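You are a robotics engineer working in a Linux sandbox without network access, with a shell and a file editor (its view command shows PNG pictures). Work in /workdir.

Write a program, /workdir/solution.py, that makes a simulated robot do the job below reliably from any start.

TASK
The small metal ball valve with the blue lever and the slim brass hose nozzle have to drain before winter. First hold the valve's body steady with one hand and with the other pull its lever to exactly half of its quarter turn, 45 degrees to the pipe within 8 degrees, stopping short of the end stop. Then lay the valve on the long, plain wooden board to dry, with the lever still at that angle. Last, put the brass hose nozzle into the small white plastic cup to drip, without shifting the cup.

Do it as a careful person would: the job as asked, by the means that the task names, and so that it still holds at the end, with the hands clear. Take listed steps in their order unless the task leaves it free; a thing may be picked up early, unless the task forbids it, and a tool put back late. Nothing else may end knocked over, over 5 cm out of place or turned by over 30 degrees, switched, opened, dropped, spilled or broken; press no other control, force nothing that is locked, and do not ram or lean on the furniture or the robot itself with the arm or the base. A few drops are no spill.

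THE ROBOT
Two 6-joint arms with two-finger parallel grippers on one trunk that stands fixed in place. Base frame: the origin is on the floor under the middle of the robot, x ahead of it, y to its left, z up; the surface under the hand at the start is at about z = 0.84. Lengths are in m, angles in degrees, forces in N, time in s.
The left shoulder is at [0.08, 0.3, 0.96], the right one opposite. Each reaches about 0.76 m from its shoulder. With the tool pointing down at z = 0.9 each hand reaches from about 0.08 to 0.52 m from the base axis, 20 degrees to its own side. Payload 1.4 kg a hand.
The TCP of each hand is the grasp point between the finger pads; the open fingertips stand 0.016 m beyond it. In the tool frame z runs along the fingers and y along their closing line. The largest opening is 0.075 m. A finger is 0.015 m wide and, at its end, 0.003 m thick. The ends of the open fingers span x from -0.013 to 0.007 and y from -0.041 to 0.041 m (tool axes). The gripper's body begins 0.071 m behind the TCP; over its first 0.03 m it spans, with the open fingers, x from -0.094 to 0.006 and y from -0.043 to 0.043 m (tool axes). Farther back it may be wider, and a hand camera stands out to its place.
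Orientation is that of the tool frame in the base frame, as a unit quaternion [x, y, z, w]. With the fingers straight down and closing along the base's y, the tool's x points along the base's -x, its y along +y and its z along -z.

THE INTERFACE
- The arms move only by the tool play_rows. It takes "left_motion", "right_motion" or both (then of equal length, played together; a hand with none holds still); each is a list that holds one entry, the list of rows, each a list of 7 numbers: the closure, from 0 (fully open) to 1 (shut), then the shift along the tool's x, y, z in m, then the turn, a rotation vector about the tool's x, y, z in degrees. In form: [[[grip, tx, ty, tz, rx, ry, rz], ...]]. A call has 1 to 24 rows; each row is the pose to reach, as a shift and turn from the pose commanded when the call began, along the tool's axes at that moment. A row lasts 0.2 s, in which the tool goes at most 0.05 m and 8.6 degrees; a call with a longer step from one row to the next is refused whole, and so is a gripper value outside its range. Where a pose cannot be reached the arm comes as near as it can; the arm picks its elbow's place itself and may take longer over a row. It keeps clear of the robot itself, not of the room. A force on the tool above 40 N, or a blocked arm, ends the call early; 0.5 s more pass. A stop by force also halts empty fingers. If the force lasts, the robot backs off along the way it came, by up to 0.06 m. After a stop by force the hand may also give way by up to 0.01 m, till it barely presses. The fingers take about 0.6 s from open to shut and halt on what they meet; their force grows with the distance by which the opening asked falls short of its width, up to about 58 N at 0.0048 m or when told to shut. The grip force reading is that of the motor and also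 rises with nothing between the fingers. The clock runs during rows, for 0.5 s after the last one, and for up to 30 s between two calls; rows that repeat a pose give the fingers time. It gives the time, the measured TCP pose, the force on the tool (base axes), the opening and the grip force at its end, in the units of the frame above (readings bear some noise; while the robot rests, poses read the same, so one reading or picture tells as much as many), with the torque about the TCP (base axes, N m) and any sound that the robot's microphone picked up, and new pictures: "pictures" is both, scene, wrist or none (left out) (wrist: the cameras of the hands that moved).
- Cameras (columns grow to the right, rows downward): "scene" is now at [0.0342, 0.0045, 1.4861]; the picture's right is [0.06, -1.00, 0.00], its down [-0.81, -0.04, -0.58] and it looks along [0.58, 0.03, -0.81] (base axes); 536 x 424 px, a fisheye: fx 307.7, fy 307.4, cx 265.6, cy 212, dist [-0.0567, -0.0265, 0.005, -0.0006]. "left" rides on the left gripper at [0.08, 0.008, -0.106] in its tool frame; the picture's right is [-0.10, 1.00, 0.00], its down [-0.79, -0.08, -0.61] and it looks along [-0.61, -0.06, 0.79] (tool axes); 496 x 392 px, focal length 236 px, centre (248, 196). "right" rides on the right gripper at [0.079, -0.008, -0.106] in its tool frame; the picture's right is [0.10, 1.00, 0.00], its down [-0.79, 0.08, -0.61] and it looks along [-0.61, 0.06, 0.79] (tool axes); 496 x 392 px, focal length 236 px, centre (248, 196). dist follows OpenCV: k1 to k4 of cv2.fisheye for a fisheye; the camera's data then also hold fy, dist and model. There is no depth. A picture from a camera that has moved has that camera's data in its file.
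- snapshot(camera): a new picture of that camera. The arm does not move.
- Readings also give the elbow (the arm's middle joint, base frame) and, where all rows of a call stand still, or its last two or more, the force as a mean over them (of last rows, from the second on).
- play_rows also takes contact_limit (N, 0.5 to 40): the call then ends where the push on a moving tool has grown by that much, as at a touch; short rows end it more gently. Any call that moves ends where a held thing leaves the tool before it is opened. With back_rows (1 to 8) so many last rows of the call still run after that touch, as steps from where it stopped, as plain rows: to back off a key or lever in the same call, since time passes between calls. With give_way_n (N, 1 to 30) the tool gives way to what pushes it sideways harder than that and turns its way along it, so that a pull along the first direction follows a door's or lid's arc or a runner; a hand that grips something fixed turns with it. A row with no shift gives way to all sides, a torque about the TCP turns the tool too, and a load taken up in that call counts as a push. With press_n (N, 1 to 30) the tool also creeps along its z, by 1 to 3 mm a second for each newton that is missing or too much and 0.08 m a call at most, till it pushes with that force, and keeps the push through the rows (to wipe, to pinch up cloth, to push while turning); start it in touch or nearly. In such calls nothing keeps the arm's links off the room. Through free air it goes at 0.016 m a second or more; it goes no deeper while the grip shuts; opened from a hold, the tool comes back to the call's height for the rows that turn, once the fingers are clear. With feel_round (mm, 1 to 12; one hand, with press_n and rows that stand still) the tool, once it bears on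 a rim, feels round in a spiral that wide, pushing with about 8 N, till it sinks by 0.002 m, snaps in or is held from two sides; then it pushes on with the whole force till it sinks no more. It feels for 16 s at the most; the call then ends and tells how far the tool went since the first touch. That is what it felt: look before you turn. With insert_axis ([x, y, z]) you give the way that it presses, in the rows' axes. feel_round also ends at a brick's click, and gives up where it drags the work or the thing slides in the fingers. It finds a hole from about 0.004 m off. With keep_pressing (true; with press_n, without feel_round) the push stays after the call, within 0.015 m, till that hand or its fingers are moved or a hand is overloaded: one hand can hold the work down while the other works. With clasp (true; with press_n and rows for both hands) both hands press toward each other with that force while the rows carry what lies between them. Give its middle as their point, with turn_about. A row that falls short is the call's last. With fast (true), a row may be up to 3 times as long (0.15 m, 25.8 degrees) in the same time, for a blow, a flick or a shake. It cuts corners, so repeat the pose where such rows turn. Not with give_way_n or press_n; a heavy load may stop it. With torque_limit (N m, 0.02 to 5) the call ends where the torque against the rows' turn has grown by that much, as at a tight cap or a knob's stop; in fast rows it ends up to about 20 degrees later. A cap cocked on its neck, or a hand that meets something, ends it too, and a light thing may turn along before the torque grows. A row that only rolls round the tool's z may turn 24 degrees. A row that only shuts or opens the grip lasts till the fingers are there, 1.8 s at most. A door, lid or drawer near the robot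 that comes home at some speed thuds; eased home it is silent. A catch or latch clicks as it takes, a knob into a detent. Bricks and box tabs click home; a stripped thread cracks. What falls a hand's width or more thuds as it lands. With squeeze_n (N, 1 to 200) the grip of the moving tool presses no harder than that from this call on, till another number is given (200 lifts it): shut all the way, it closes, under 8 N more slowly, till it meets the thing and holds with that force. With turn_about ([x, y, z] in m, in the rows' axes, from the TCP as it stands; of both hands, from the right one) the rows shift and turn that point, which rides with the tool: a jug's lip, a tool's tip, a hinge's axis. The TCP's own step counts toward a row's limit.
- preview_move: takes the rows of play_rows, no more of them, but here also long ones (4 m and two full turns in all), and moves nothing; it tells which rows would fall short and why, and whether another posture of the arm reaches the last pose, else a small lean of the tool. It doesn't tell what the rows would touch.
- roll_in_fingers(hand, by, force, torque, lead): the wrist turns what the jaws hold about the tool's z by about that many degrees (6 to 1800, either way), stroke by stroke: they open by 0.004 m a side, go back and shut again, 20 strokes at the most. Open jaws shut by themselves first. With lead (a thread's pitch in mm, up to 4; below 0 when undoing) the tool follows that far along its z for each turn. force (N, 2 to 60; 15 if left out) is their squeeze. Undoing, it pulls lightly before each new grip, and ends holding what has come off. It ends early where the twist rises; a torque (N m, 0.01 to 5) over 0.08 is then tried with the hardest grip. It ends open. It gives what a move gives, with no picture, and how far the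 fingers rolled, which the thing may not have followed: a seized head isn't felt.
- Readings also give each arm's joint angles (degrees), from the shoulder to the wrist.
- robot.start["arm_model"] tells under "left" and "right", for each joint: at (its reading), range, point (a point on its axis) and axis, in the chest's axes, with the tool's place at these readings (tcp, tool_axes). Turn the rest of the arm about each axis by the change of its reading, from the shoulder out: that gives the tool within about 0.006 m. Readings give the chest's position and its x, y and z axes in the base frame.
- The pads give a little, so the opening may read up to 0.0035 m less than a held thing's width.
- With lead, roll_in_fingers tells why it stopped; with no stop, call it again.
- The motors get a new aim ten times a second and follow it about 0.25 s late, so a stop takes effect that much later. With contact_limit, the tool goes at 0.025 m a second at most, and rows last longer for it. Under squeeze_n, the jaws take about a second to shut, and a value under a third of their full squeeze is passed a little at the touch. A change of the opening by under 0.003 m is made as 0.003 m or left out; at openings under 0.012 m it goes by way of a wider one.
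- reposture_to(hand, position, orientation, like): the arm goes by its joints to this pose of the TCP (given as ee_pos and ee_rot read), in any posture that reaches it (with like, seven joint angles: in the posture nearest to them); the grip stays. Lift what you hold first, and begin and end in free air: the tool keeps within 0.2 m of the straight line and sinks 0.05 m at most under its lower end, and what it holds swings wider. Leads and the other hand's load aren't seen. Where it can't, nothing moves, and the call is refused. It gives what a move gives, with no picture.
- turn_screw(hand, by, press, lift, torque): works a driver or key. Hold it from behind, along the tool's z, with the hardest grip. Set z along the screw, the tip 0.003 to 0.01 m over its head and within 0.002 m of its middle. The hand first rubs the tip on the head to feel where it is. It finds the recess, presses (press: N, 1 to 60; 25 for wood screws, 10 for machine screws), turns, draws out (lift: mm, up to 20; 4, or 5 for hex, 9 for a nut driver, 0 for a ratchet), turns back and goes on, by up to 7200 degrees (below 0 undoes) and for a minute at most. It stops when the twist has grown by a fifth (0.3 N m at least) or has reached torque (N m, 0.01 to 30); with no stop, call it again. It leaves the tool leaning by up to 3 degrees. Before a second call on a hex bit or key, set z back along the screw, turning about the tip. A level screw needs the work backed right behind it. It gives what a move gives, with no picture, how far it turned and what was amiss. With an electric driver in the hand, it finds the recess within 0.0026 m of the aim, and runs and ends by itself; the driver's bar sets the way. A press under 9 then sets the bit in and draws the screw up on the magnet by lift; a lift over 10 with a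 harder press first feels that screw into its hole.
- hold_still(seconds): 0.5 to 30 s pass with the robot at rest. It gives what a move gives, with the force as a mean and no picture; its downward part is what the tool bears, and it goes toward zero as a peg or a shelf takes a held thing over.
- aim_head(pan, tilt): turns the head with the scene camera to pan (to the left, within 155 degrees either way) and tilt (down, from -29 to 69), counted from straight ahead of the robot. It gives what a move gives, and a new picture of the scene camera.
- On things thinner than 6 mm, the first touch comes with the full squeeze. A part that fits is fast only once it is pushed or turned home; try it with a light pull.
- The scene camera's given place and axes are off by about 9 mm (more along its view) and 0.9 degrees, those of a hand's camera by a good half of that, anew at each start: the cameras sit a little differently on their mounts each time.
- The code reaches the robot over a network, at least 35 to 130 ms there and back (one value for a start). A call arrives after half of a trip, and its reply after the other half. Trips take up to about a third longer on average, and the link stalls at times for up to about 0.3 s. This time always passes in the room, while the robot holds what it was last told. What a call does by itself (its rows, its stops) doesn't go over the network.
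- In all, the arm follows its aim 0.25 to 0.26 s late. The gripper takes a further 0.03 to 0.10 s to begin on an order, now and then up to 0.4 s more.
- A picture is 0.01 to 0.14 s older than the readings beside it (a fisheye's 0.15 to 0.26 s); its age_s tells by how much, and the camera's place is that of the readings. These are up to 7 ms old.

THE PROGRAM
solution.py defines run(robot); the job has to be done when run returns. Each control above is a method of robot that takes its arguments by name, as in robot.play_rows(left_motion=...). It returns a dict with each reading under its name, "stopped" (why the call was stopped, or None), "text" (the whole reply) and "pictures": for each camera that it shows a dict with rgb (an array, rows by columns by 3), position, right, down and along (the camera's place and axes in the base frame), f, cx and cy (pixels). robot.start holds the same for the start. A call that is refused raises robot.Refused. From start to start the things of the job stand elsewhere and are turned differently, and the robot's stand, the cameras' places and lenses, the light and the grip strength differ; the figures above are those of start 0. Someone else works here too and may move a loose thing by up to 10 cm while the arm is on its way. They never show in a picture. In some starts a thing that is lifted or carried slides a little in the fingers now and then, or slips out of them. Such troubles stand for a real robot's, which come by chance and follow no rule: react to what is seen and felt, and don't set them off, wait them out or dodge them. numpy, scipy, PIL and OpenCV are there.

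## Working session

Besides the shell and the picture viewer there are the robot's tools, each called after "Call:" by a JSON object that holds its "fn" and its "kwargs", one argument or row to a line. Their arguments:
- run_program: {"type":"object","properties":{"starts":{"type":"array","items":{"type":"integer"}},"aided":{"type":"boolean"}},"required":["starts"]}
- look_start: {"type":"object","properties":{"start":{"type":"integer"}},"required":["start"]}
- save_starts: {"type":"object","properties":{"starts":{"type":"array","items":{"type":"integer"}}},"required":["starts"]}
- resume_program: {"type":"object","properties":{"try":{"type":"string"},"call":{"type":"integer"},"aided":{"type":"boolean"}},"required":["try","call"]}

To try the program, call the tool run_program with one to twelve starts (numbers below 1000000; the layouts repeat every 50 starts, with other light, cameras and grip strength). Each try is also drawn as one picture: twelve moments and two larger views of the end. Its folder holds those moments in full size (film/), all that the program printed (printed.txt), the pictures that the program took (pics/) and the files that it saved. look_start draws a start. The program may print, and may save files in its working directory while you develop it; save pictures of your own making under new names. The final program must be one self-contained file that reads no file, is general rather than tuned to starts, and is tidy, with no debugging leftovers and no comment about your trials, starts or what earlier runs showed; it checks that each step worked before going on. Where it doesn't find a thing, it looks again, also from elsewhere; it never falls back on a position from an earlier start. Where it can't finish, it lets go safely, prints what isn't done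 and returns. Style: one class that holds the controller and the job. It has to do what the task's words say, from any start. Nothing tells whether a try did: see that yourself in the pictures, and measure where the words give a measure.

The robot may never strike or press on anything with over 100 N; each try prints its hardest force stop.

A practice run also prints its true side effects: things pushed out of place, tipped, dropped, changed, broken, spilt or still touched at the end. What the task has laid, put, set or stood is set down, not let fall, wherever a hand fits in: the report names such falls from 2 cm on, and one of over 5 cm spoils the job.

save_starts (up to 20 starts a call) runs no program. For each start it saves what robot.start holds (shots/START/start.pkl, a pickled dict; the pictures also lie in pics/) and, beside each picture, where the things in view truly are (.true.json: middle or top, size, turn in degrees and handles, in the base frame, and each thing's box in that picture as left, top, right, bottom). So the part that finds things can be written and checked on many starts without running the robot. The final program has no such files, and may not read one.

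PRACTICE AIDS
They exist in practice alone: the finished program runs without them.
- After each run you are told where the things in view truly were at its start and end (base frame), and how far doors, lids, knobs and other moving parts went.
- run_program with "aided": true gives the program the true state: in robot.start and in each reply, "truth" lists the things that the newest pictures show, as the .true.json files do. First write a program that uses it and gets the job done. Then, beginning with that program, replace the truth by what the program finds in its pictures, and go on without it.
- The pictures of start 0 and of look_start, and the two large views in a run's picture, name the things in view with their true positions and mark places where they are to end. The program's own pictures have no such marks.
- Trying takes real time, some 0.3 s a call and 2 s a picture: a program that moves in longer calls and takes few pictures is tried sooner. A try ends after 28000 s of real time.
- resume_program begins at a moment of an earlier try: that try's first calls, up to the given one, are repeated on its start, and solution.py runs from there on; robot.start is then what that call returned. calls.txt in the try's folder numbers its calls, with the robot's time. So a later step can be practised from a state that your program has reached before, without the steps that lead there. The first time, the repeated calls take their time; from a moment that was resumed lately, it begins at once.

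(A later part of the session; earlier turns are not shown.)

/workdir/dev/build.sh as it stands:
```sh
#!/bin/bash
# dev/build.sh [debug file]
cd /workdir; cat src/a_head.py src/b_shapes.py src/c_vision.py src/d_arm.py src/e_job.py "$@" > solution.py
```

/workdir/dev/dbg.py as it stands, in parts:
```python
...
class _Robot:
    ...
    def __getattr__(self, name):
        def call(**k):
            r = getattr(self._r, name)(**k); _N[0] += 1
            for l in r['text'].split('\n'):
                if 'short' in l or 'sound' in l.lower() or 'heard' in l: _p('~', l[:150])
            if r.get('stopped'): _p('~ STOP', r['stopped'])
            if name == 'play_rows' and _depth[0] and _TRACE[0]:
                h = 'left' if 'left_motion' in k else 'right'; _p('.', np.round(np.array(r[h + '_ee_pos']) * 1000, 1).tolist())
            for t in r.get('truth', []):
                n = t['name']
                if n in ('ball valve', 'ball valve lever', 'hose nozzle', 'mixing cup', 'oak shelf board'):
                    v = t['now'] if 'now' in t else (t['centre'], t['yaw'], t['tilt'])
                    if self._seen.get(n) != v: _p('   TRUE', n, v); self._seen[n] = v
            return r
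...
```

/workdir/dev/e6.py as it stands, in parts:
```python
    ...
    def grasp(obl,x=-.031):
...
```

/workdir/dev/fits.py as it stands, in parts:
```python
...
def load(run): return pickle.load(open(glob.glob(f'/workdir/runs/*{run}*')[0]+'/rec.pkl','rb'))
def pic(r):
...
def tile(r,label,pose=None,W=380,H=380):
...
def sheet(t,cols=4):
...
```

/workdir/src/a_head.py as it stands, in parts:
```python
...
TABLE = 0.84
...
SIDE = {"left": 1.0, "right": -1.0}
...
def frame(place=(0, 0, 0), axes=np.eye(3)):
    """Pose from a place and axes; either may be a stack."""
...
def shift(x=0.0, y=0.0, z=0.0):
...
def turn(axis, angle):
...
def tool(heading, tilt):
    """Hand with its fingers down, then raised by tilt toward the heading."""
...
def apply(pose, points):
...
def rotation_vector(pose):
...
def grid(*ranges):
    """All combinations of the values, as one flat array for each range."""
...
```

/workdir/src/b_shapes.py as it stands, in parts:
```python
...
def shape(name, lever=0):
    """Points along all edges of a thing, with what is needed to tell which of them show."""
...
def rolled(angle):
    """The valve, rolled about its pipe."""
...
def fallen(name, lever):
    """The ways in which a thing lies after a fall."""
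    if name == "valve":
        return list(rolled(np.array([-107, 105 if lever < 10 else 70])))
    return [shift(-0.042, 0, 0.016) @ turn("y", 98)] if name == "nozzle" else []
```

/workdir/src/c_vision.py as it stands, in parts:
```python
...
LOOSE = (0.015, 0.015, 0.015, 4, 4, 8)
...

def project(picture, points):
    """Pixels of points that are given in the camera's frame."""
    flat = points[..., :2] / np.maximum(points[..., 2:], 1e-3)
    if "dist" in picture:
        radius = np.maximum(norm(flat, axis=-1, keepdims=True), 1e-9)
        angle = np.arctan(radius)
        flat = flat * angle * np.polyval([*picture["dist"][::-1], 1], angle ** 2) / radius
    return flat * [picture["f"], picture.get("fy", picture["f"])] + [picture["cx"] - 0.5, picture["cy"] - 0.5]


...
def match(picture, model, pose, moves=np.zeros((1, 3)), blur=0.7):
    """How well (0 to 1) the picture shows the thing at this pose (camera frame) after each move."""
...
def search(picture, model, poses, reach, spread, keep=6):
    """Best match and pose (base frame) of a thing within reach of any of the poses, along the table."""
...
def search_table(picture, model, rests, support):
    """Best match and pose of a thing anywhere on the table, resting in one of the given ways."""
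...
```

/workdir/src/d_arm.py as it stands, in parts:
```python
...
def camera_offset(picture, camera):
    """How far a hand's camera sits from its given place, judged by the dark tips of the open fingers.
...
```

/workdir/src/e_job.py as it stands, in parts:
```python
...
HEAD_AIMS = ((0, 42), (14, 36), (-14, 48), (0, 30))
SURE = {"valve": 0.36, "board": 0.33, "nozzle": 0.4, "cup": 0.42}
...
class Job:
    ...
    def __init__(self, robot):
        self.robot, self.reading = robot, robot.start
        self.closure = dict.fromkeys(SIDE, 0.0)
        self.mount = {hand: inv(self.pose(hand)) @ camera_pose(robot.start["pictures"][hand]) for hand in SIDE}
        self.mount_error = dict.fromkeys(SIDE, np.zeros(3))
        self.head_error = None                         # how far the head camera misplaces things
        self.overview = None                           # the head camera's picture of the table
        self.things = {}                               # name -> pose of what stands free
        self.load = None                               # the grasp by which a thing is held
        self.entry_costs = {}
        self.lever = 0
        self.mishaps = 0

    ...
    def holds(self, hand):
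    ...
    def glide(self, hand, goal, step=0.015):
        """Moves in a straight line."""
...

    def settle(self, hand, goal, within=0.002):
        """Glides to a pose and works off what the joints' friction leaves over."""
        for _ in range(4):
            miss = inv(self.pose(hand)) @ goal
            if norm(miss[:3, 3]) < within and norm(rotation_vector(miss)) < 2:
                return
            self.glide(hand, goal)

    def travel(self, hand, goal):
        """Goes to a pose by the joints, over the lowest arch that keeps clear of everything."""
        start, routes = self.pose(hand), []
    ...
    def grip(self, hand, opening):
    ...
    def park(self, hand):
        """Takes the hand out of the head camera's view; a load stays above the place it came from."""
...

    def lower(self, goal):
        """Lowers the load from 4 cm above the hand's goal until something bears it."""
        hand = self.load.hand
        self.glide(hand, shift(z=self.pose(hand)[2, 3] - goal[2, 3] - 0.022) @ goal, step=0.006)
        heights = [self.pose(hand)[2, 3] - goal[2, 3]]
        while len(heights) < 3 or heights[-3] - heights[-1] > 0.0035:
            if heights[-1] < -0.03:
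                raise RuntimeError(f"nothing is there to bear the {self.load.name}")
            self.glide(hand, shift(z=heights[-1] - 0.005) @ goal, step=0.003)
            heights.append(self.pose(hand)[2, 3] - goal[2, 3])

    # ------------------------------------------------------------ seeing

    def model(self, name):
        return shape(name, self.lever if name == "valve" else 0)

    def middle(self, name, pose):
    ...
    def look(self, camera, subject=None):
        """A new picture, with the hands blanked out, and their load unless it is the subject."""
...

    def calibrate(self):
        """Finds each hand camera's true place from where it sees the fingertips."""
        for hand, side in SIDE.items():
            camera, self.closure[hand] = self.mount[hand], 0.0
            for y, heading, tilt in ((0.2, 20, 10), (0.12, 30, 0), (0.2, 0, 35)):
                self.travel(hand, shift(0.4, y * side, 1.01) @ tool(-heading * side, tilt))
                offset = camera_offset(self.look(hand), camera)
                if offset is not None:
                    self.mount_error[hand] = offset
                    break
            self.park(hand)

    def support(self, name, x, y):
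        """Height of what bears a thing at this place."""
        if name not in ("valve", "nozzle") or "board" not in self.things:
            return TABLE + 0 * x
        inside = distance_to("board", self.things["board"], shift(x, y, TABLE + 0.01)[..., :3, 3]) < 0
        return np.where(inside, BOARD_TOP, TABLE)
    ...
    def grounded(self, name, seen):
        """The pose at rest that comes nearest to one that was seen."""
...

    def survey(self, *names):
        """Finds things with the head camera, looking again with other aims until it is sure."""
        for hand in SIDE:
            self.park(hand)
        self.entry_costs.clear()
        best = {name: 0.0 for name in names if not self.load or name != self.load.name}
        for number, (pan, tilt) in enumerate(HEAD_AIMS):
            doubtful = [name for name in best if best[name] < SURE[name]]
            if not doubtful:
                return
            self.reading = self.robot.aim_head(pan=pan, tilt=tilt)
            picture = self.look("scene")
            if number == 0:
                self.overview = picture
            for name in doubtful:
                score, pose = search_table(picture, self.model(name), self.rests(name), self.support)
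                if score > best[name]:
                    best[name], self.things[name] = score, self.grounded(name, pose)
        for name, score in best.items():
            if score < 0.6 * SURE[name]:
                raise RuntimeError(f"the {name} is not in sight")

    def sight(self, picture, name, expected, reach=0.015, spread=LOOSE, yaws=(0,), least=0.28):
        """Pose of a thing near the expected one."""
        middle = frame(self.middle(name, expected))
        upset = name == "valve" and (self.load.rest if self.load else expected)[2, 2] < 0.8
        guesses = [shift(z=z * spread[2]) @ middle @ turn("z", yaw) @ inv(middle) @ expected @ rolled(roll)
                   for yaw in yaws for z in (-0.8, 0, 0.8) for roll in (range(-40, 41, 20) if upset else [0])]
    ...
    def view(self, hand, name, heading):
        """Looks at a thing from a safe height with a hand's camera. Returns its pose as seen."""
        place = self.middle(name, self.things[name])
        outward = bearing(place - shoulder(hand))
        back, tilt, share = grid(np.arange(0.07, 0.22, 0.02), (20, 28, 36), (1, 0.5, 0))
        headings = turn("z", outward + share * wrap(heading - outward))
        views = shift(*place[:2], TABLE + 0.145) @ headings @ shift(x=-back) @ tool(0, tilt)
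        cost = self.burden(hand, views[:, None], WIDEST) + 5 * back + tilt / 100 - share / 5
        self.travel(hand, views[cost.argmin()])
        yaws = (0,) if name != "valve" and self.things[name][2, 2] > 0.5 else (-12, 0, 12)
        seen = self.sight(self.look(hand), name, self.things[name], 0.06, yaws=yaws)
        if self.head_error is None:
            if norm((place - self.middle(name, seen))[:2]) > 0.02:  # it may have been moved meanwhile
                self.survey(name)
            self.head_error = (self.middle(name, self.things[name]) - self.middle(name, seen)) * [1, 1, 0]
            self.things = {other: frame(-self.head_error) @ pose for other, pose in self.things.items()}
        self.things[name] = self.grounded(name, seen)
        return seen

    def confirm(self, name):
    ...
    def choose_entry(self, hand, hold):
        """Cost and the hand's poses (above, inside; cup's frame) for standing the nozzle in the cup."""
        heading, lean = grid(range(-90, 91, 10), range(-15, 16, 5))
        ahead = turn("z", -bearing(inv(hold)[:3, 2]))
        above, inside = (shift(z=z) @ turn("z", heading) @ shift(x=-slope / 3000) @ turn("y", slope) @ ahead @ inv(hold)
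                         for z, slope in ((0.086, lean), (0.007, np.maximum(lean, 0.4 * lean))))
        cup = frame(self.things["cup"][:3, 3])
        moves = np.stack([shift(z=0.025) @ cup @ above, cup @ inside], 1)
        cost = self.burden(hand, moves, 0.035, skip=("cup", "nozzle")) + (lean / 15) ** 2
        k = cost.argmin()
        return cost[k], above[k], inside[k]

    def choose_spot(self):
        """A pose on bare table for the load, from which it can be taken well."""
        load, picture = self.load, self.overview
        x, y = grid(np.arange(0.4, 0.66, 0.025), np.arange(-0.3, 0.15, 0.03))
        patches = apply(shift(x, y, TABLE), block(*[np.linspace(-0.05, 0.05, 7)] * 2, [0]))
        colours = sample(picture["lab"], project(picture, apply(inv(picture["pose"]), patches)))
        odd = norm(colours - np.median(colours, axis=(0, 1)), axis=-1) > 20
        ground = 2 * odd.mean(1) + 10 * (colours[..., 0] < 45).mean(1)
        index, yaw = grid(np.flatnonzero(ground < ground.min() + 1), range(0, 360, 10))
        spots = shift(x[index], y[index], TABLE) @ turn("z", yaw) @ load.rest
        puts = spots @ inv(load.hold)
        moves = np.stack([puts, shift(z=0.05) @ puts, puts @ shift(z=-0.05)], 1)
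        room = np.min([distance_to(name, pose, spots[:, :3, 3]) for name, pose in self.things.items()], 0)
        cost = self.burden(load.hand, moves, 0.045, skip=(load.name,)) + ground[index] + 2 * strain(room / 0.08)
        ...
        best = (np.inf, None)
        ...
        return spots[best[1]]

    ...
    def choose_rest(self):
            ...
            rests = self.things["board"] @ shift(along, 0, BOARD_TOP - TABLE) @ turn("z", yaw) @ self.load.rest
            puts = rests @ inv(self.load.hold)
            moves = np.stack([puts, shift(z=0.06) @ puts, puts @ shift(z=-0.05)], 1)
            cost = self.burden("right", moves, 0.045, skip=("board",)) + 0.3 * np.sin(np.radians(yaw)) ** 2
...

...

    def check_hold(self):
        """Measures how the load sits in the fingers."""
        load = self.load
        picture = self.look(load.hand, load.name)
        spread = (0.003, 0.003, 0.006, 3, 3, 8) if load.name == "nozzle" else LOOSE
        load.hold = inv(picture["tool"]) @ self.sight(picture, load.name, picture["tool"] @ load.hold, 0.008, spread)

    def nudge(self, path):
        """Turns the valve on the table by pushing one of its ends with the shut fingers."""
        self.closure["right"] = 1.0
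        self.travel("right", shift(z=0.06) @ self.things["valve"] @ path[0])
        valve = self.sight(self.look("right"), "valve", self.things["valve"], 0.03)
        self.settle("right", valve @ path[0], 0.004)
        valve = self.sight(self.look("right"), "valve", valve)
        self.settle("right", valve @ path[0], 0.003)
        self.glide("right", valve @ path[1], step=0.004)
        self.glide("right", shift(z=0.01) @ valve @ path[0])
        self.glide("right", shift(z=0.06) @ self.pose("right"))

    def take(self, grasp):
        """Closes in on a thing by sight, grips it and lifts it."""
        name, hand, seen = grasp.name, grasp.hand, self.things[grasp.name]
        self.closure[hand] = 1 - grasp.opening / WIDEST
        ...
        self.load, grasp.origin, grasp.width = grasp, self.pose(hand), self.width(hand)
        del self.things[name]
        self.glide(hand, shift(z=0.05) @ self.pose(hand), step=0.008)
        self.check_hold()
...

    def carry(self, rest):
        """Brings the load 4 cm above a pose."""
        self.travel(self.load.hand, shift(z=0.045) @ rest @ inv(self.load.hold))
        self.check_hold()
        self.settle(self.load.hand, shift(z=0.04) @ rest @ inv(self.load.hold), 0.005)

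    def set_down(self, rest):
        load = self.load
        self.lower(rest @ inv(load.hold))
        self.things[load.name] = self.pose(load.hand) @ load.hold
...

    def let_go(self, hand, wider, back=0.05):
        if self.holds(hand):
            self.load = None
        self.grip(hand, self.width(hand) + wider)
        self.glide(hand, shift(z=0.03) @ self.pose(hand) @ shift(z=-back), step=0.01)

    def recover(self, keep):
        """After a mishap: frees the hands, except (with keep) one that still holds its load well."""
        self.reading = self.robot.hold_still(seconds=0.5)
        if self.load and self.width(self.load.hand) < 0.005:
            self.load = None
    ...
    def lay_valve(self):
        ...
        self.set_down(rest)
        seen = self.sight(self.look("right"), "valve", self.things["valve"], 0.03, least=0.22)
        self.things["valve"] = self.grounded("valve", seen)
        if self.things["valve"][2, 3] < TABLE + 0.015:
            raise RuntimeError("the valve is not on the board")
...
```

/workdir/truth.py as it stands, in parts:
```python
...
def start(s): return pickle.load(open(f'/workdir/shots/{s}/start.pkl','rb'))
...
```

View /workdir/pics/m.png

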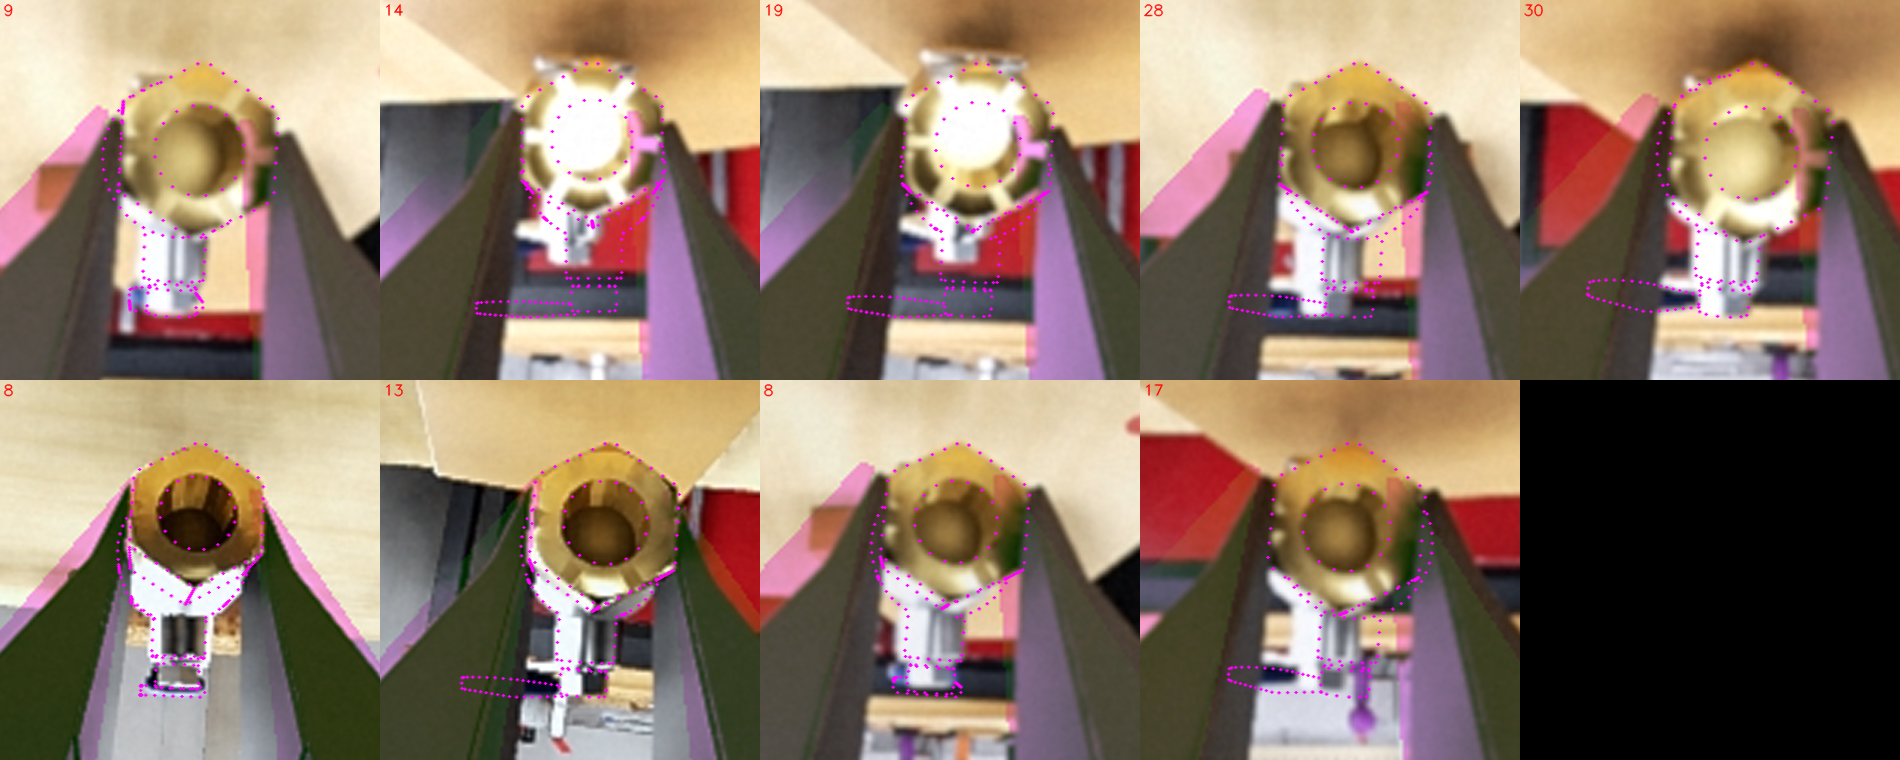

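```bash
cd /workdir && grep mount runs/019_start*/log.txt runs/016*/log.txt; cat > dev/c5.py <<'EOF'
import sys,json,glob; sys.path.insert(0,'/workdir/dev')
from fits import *
exec(open('/workdir/src/d_arm.py').read())
from PIL import Image
run=sys.argv[1]
R=load(run); t=[]
for i in map(int,sys.argv[2:]):
    r=R[i]; p=pic(r); rgb=p['rgb'].copy(); k=3
    big=cv2.resize(rgb[130:330,100:400],None,fx=k,fy=k,interpolation=cv2.INTER_CUBIC)
    cs,_=cv2.findContours(cv2.resize((~r['free']).astype(np.uint8)[130:330,100:400],None,fx=k,fy=k,interpolation=cv2.INTER_NEAREST),cv2.RETR_LIST,cv2.CHAIN_APPROX_NONE)
    cv2.drawContours(big,cs,-1,(255,0,255),1); t.append(big[...,::-1])
sheet(t,2)
EOF
python3 dev/c5.py 019_start9 4 8 9 33
```

```text
runs/019_start3/log.txt:mount [-3.6 -6.2  0.1] [ 5.5  0.9 -6. ]
runs/019_start9/log.txt:mount [-6.1  0.6  3.1] [ 5.5  8.6 -8.2]
runs/016_start3/log.txt:mount [-3.5 -6.2  0.1]
runs/016_start3/log.txt:mount [ 5.5  0.9 -5.9]
runs/016_start9/log.txt:mount [-6.1  0.6  3.1]
runs/016_start9/log.txt:mount [ 5.5  8.6 -8.2]
```

View /workdir/pics/m.png

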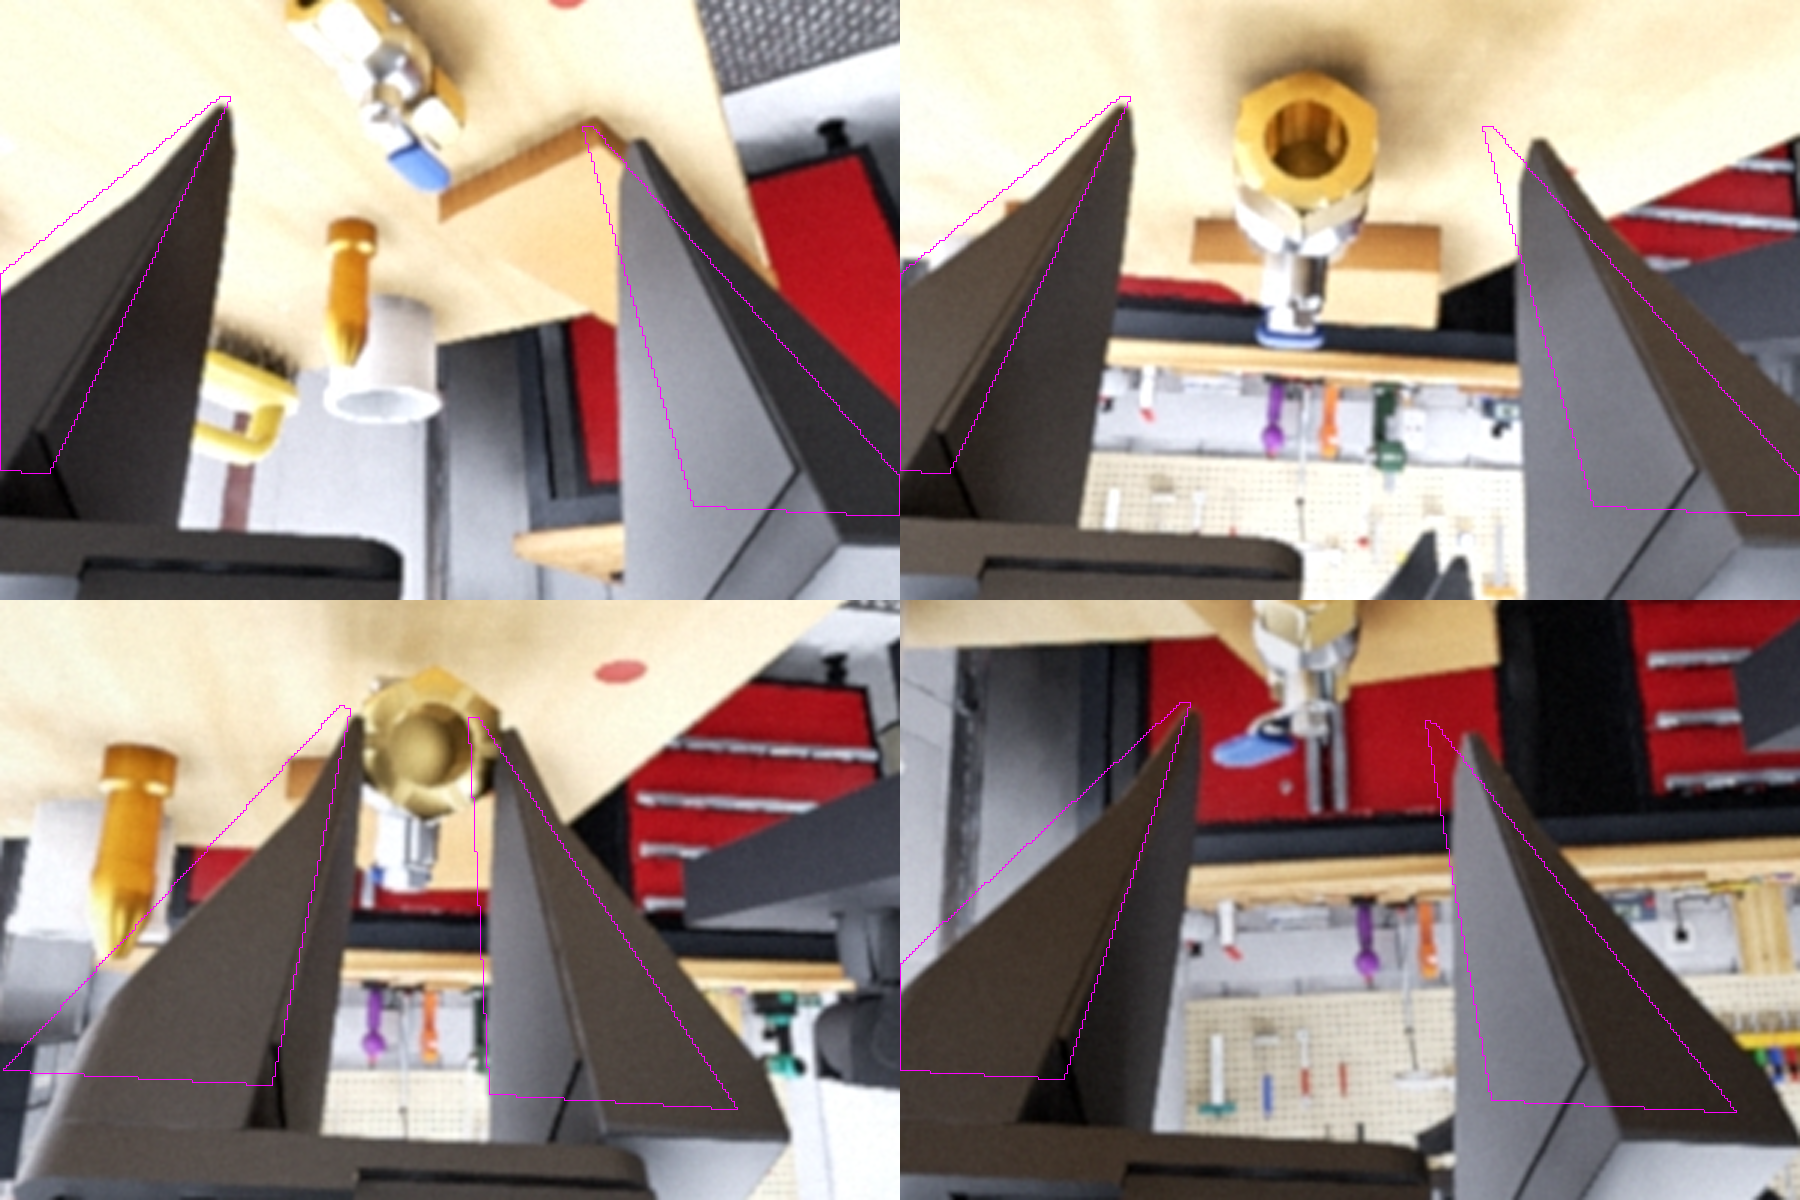

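```bash
cd /workdir && ls runs/019_start9/pics | head -8; cat dev/c2.py | head -40; python3 dev/mont.py 2 1.5 $(ls runs/019_start9/pics/*.png | grep -v scene | head -4 | tail -2)
```

```text
000_left.json
000_left.png
000_right.json
000_right.png
000_scene.json
000_scene.png
002_left.json
002_left.png
import sys,pickle; sys.path.insert(0,'dev')
from vis0 import *
from scipy.optimize import minimize
inv=np.linalg.inv
log={l[0]:l for l in pickle.load(open('runs/012_start2/log.pkl','rb'))}
def noz(h1=16,r2=9.5,z2=50,z3=55,r3=10.8,z4=66,r4=10.2,r5=4): return [(lathe([(0,14),(h1,14)]),0),(lathe([(h1-1,r2),(z2,r2)]),0),(lathe([(z2,r2),(z3,r3),(z4,r4),(85,r5)]),0)]
def cup(r0=28,r1=31,zl=61,ri=27.5): return [(lathe([(0,r0),(zl,r1)],32),0),(lathe([(zl,33.5),(66,33.5)],32),0),(lathe([(65.9,ri),(66.1,ri)],32),0)]
out=[]
for f,x0,names,P in ((noz,[16,9.5,50,55,10.8,66,10.2,4],['n2','n3'],[.595,.069,.84]),(cup,[28,31,61,27.5],['c2'],[.696,.148,.84])):
    pics=[prepare(dict(log[n][2]['pictures']['left'])) for n in names]; x=np.array(x0,float); M=build(f(*x))
    Ts=[]
    for p in pics:
        T0=inv(cam_pose(p))@frame(P)
        Ts.append(max((refine(p,M,T0@frame([a,b,c]),T0,sig=(.02,.02,.02,4,4,1),reach=(10,8,6,4,3,2,1.5)) for a in(-.01,0,.01) for b in(-.01,0,.01) for c in (-.01,0,.01)),key=lambda r:r[1])[0])
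    def ev(x):
        M=build(f(*x)); r=[refine(p,M,T,sig=(.02,.02,.02,4,4,1),reach=(2,1.5,1.2)) for p,T in zip(pics,Ts)]; return sum(q[2] for q in r),r
    best,r=ev(x)
    for st in (2,1,1,.5,.5,.25):
        for i in range(len(x)):
            for d in (st,-st):
                y=x.copy(); y[i]+=d; s,q=ev(y)
                if s>best: best,x,r=s,y,q; Ts=[k[0] for k in r]
    print(x,[q[1] for q in r],[((cam_pose(p)@T)[:3,3]-P).round(4) for p,T in zip(pics,Ts)])
    for p,T in zip(pics,Ts):
        im=cv2.resize(p['rgb'],None,fx=3,fy=3,interpolation=cv2.INTER_CUBIC); draw(im,p,build(f(*x)),T,3); out.append(im[0:720,480:980,::-1])
cv2.imwrite('pics/m.png',np.hstack(out))
```

View /workdir/pics/m.png

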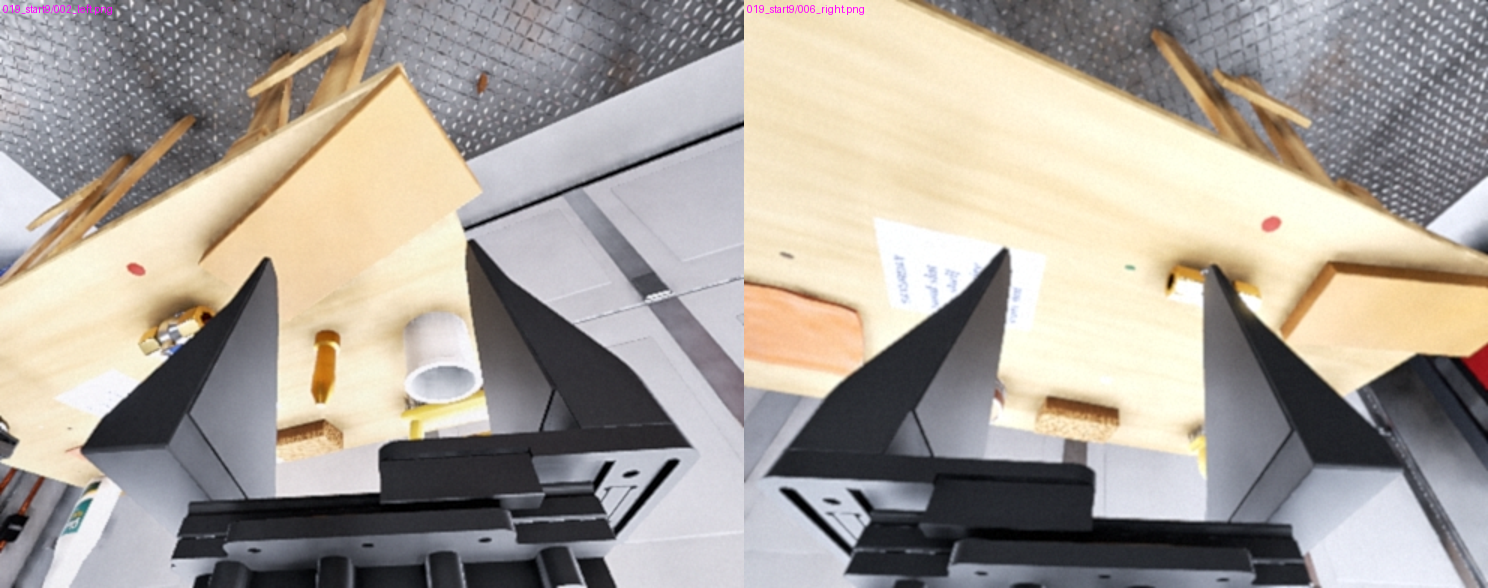

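```bash
cd /workdir && cat > dev/edit.py <<'EOF'
import re
def sub(path, old, new, count=1):
    p='/workdir/src/'+path; s=open(p).read()
    assert old in s, old[:60]
    open(p,'w').write(s.replace(old,new,count))
def method(name, text, path='e_job.py', indent='    '):
    """replace a whole def"""
    p='/workdir/src/'+path; s=open(p).read()
    m=re.search(r'^%sdef %s\(.*?(?=^\n*%s(def |# ---|@)|^\n*(def |class |# ---)|\Z)'%(indent,name,indent), s, re.S|re.M)
    assert m, name
    open(p,'w').write(s[:m.start()]+text.strip('\n')+'\n'+s[m.end():] if text else s[:m.start()]+s[m.end():].lstrip('\n'))
EOF
python3 - <<'EOF'
import sys; sys.path.insert(0,'/workdir/dev')
from edit import *
method('calibrate','''
    def calibrate(self):
        """Finds each hand camera's true place from where it sees the fingertips, in two pictures that agree."""
        for hand, side in SIDE.items():
            offsets, self.closure[hand] = [], 0.0
            for y, heading, tilt in ((0.22, 20, 10), (0.17, 25, 0), (0.25, 0, 15), (0.12, 30, 5), (0.2, 0, 35)):
                self.travel(hand, shift(0.4, y * side, 1.01) @ tool(-heading * side, tilt))
                offset = camera_offset(self.look(hand), self.mount[hand])
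                if offset is None:
                    continue
                offsets.append(offset)
                agreeing = [other for other in offsets if norm(other - offset) < 0.0015]
                self.mount_error[hand] = np.median(agreeing if len(agreeing) > 1 else offsets, axis=0)
                if len(agreeing) > 1:
                    break
            self.park(hand)
''')
method('settle','''
    def settle(self, hand, goal, within=0.002):
        """Glides to a pose and works off what the joints' friction leaves over."""
        for _ in range(4):
            miss = inv(self.pose(hand)) @ goal
            square = norm(rotation_vector(miss)) < 2.5
            if square and norm(miss[:3, 3]) < within:
                return
            self.glide(hand, self.pose(hand) @ frame(miss[:3, 3]) if square else goal)
''')
method('lower','''
    def lower(self, goal):
        """Lowers the load to about the hand's goal, until something bears it.

        The joints' friction also halts the hand, so the higher it halts, the longer it is pushed on.
        """
        hand, lag = self.load.hand, 0.0
        height = self.pose(hand)[2, 3] - goal[2, 3]
        while lag < min(0.005 + 1.5 * max(0, height + 0.003), 0.045):
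            if height < -0.03:
                raise RuntimeError(f"nothing is there to bear the {self.load.name}")
            step = max(0.005, height / 2)
            self.glide(hand, frame(goal[:3, 3] + [0, 0, height - step], self.pose(hand)[:3, :3]), step=0.004)
            sunk = height - (self.pose(hand)[2, 3] - goal[2, 3])
            height, lag = height - sunk, lag + step - sunk if sunk < 0.6 * step else 0.0
''')
method('survey','''
    def survey(self, *names):
        """Finds things with the head camera, looking again with other aims until it is sure."""
        for hand in SIDE:
            self.park(hand)
        self.entry_costs.clear()
        best = {name: 0.0 for name in names if not self.load or name != self.load.name}
        for aim in HEAD_AIMS:
            doubtful = [name for name in best if best[name] < SURE[name]]
            if not doubtful:
                return
            self.reading = self.robot.aim_head(pan=aim[0], tilt=aim[1])
            picture = self.look("scene")
            if aim == HEAD_AIMS[0]:
                self.overview, self.first_overview = picture, self.first_overview or picture
            for name in doubtful:
                found = [search_table(picture, self.model(name), self.rests(name), self.support)]
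                if aim == HEAD_AIMS[0] and self.rests(name, upset=True):
                    altered = only_changes(picture, self.first_overview)
                    found.append(search_table(altered, self.model(name), self.rests(name, upset=True), self.support))
                score, pose = max(found, key=lambda pair: pair[0])
                if score > best[name]:
                    best[name], self.things[name] = score, self.grounded(name, pose)
        for name, score in best.items():
            if score < 0.6 * SURE[name]:
                raise RuntimeError(f"the {name} is not in sight")
''')
sub('e_job.py','''        self.overview = None                           # the head camera's picture of the table
''','''        self.first_overview = self.overview = None     # the head camera's pictures of the table
''')
method('rests','''
    def rests(self, name, upset=False):
        """The ways in which a thing may rest at the origin: upright, or upset by a mishap."""
        if upset:
            return [turn("z", yaw) @ way for way in fallen(name, self.lever) for yaw in range(0, 360, 15) if self.mishaps]
        return list(turn("z", {"valve": range(0, 360, 15), "board": range(0, 180, 6)}.get(name, [0])))
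''')
method('sight','''
    def sight(self, picture, name, guesses, reach=0.015, spread=LOOSE, least=0.28):
        """Pose of a thing near a guess, or near the best of several."""
        guesses = [shift(z=z * spread[2]) @ guess for guess in np.reshape(guesses, (-1, 4, 4)) for z in (-0.8, 0, 0.8)]
        score, pose = search(picture, self.model(name), guesses, reach, spread, keep=5 + len(guesses) // 8)
        if score < least:
            raise RuntimeError(f"the {name} is not where it was")
        return pose

    def find(self, hand, name, reach):
        """Pose of a thing that rests near its known place in any way, from the hand's camera."""
        x, y, _ = self.middle(name, self.things[name])
        rests = self.rests(name) + self.rests(name, upset=True)
        return self.sight(self.look(hand), name, shift(x, y, self.support(name, x, y)) @ rests, reach)
''')
sub('e_job.py','''        yaws = (0,) if name != "valve" and self.things[name][2, 2] > 0.5 else (-12, 0, 12)
        seen = self.sight(self.look(hand), name, self.things[name], 0.06, yaws=yaws)
''','''        seen = self.find(hand, name, 0.06)
''')
sub('e_job.py','''        """Looks at a thing from a safe height with a hand's camera. Returns its pose as seen."""''','''        """Looks at a thing from a safe height with a hand's camera and puts its place right."""''')
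sub('e_job.py','''        self.things[name] = self.grounded(name, seen)
        return seen
''','''        self.things[name] = self.grounded(name, seen)
''')
method('check_hold','''
    def check_hold(self):
        """Measures how the load sits in the fingers, in which it may have sagged or slid."""
        load = self.load
        picture = self.look(load.hand, load.name)
        guesses = picture["tool"] @ load.hold
        if load.name == "valve":
            sag, roll = grid(range(-8, 33, 8), (0,) if load.rest[2, 2] > 0.9 else (-25, 0, 25))
            guesses = picture["tool"] @ turn("y", sag) @ load.hold @ rolled(roll)
        seen = self.sight(picture, load.name, guesses, 0.008, (0.003, 0.003, 0.005, 4, 4, 4), least=0.15)
        load.hold = inv(picture["tool"]) @ seen

    def put(self, rests):
        """The hand's poses that bring the load to rest; a valve that has sagged much stays askew."""
        load = self.load
        hands = shift(z=load.level) @ rests @ inv(load.hold)
        if load.name != "valve":
            return hands
        eased = hands @ turn("y", (np.degrees(np.arccos(-hands[..., 2, 2])) - 54).clip(0))
        corners = apply(load.hold, self.model("valve")["corners"])
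        return shift(z=apply(hands, corners)[..., 2].min(-1) - apply(eased, corners)[..., 2].min(-1)) @ eased
''')
sub('e_job.py','''        puts = spots @ inv(load.hold)
''','''        puts = self.put(spots)
''')
sub('e_job.py','''            puts = rests @ inv(self.load.hold)
''','''            puts = self.put(rests)
''')
sub('e_job.py','''        del self.things[name]
        self.glide(hand, shift(z=0.05)''','''        grasp.level = self.middle(name, seen)[2] - self.middle(name, self.things.pop(name))[2]
        self.glide(hand, shift(z=0.05)''')
method('carry','''
    def carry(self, rest):
        """Brings the load a little above a pose."""
        self.travel(self.load.hand, shift(z=0.045) @ self.put(rest))
        self.check_hold()
        self.settle(self.load.hand, shift(z=0.03) @ self.put(rest), 0.006)
''')
sub('e_job.py','self.lower(rest @ inv(load.hold))','self.lower(self.put(rest))')
method('let_go','''
    def let_go(self, hand, wider, back=0.05):
        """Opens the fingers, at first just enough for a load to settle between them, and withdraws."""
        width = self.width(hand)
        if self.holds(hand):
            self.load = None
            self.grip(hand, width + 0.005)
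        self.grip(hand, width + wider)
        self.glide(hand, shift(z=0.03) @ self.pose(hand) @ shift(z=-back), step=0.01)
''')
sub('e_job.py','''        seen = self.sight(self.look("right"), "valve", self.things["valve"], 0.03, least=0.22)
        self.things["valve"] = self.grounded("valve", seen)
''','''        self.things["valve"] = self.grounded("valve", self.find("right", "valve", 0.03))
''')
sub('e_job.py','for z, slope in ((0.086, lean), (0.007,','for z, slope in ((0.086, lean), (0.005,')
sub('c_vision.py','''def project(picture, points):''','''def only_changes(picture, earlier):
    """The picture, with the colours of the valve and the nozzle only near what has changed since."""
    now, then = (np.log(cv2.GaussianBlur(np.float32(p["rgb"]), (0, 0), 1.5) + 20) for p in (picture, earlier))
    change = norm(now - then - np.median((now - then)[then.min(-1) > 4.4], axis=0), axis=-1)
    near = ndimage.maximum_filter((change / 0.2 - 1).clip(0, 1), 15)
    return dict(picture, colour=dict(valve=near, nozzle=near * picture["colour"]["nozzle"]))


def project(picture, points):''')
EOF
cat > dev/f1.py <<'EOF'
# fallen things, head camera, offline
import sys,time; sys.path.insert(0,'/workdir/dev')
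from fits import *
t=[]
sup=lambda n,x,y: TABLE+0*x
for run,ids,name,lev in (('019_start3',(18,22,26),'valve',45),('019_start3',(23,),'nozzle',0),('016_start9',(50,),'nozzle',0)):
    R=load(run); p0=pic(R[0])
    for i in ids:
        r=R[i]; p=only_changes(pic(r),p0); t0=time.time()
        s,P=search_table(p,shape(name,lev),[turn('z',y)@w for w in fallen(name,lev) for y in range(0,360,15)],sup)
        print(run,i,'%.2f'%s,None if P is None else (apply(P,shape(name,lev)['middle']).round(3),Rotation.from_matrix(P[:3,:3]).as_euler('ZYX',degrees=True).round()),'%.0fs'%(time.time()-t0))
        if P is not None and i!=22: t.append(tile(r,f'{i} {s:.2f}',pose=P))
        if i in(18,50): t.append(cv2.resize(np.uint8(p['colour']['valve'][...,None]*120+p['rgb'][...,::-1]//2),(380,380)))
sheet(t)
EOF
python3 dev/f1.py
```

```text
019_start3 18 0.40 (array([0.455, 0.148, 0.862]), array([-139.,    0., -107.])) 12s
019_start3 22 0.41 (array([0.454, 0.148, 0.862]), array([-139.,    0., -107.])) 18s
019_start3 26 0.40 (array([0.455, 0.148, 0.862]), array([-139.,    0., -107.])) 18s
019_start3 23 0.57 (array([ 0.714, -0.066,  0.85 ]), array([ -93.,   82., -180.])) 4s
016_start9 50 0.55 (array([ 0.623, -0.006,  0.85 ]), array([ 115.,   82., -180.])) 2s
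```

View /workdir/pics/m.png

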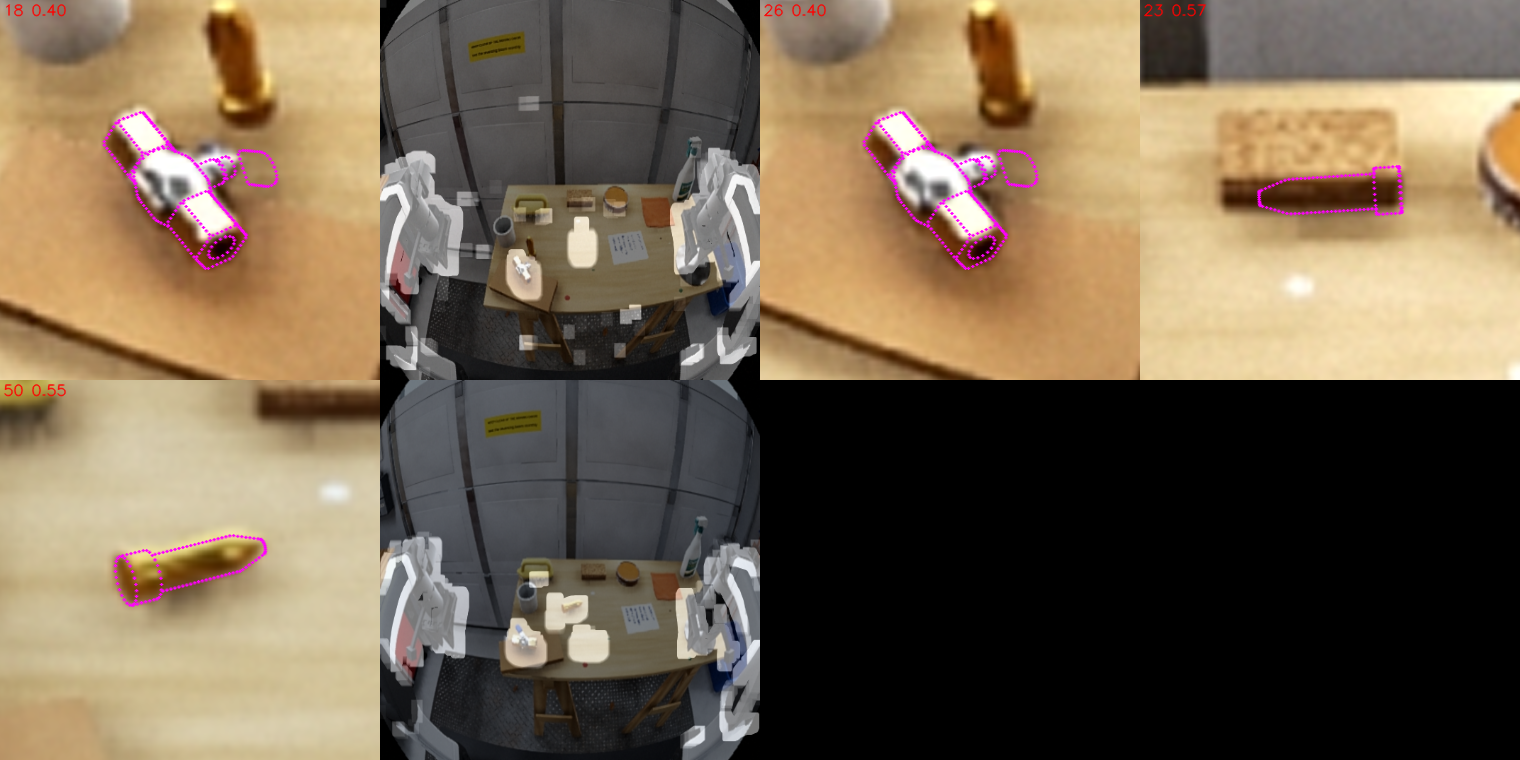

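```bash
cd /workdir && python3 - <<'EOF'
import sys; sys.path.insert(0,'/workdir/dev')
from edit import *
method('only_changes','''
def only_changes(picture, earlier):
    """The picture, with the colours of the valve and the nozzle only near what has changed since."""
    now, then = (np.log(cv2.GaussianBlur(np.float32(p["rgb"]), (0, 0), 1) + 20) for p in (picture, earlier))
    then += np.median((now - then)[then.min(-1) > 4.4], axis=0)
    around = np.ones((5, 5))
    change = norm(now - now.clip(cv2.erode(then, around), cv2.dilate(then, around)), axis=-1)
    near = ndimage.maximum_filter((change / 0.15 - 1).clip(0, 1), 15)
    return dict(picture, colour=dict(valve=near, nozzle=near * picture["colour"]["nozzle"]))
''','c_vision.py','')
sub('b_shapes.py','''        return list(rolled(np.array([-107, 105 if lever < 10 else 70])))''','''        return list(rolled([-107, 103, 70] if lever > 10 else [-105, 105]))''')
EOF
python3 dev/f1.py; cat > dev/sum.py <<'EOF'
# python3 dev/sum.py 020 -> one block per try
import sys,glob,re,ast,numpy as np
for pat in sys.argv[1:]:
  for d in sorted(glob.glob(f'/workdir/runs/{pat}*')):
    L=open(d+'/log.txt').read().split('\n'); T={}; T0={}; ev=[]; low=None; sc={}; prev={}
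    for i,l in enumerate(L):
        s=l.strip(); m=re.match(r'TRUE (.*?) ([\(\-\d].*)',s)
        if m:
            n=m[1]; v=ast.literal_eval(m[2]); T[n]=v; T0.setdefault(n,v)
        elif s.startswith('> lower'): low=1
        elif s.startswith('grip') and low: low=None; ev.append('rel(%s)'%before)
        elif s.startswith('!'): ev.append('\n   '+s[:110].replace('RuntimeError','')+'\n  ')
        elif s.startswith('~'): ev.append('~'+re.sub(r'.*\(row \d+: ','',s)[:45])
        elif s.startswith('lever'): ev.append('L%s/%s'%(s.split()[1],T.get('ball valve lever')))
        elif s.startswith('> take'): g=s.split(); ev.append('take:%s,%s,%s,%s,%s'%(g[2][1],g[3][0],g[4],g[5],g[6])); cur='ball valve' if 'valve' in g[2] else 'hose nozzle'
        elif s.startswith('hold'): g=re.findall(r'-?[\d.]+',s); ev.append('h[%s %s %s|%s w%.1f t%s]'%(g[0],g[1],g[2],g[4],float(g[6])*1000,T.get(cur,[0,0,'?'])[2]))
        elif s.startswith('> nudge'): ev.append('NUDGE')
        elif s.startswith('fit'):
            g=s.split(); sc.setdefault(g[1][0],[]).append(float(g[2]))
        if low and s.startswith('.'): 
            nx=[x for x in L[i+1:i+4] if 'TRUE '+cur+' (' in x and not any('grip' in y for y in L[i+1:L.index(x,i+1)+1]) ]
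            v=T.get(cur); before='z%s t%s'%(v[0][2],v[2]) if v else '?'
    cup=np.hypot(*(np.array(T['mixing cup'][0])-T0['mixing cup'][0])[:2])*1000 if 'mixing cup' in T else -1
    P=open(d+'/printed.txt').read().strip()[-120:]
    print(d.split('/')[-1],P,'cup %.0f'%cup,'min',{k:min(v) for k,v in sc.items()},[l for l in L if l.startswith('mount')][:1]); print('  ',' '.join(ev))
EOF
dev/build.sh dev/dbg.py
```

```text
019_start3 18 0.49 (array([0.453, 0.151, 0.848]), array([ 41.,  -0., 103.])) 17s
019_start3 22 0.50 (array([0.452, 0.151, 0.847]), array([ 41.,  -0., 103.])) 23s
019_start3 26 0.50 (array([0.452, 0.151, 0.848]), array([ 41.,  -0., 103.])) 22s
019_start3 23 0.38 (array([ 0.714, -0.072,  0.85 ]), array([ 103.,   82., -180.])) 3s
016_start9 50 0.55 (array([ 0.623, -0.006,  0.85 ]), array([ 115.,   82., -180.])) 2s
```

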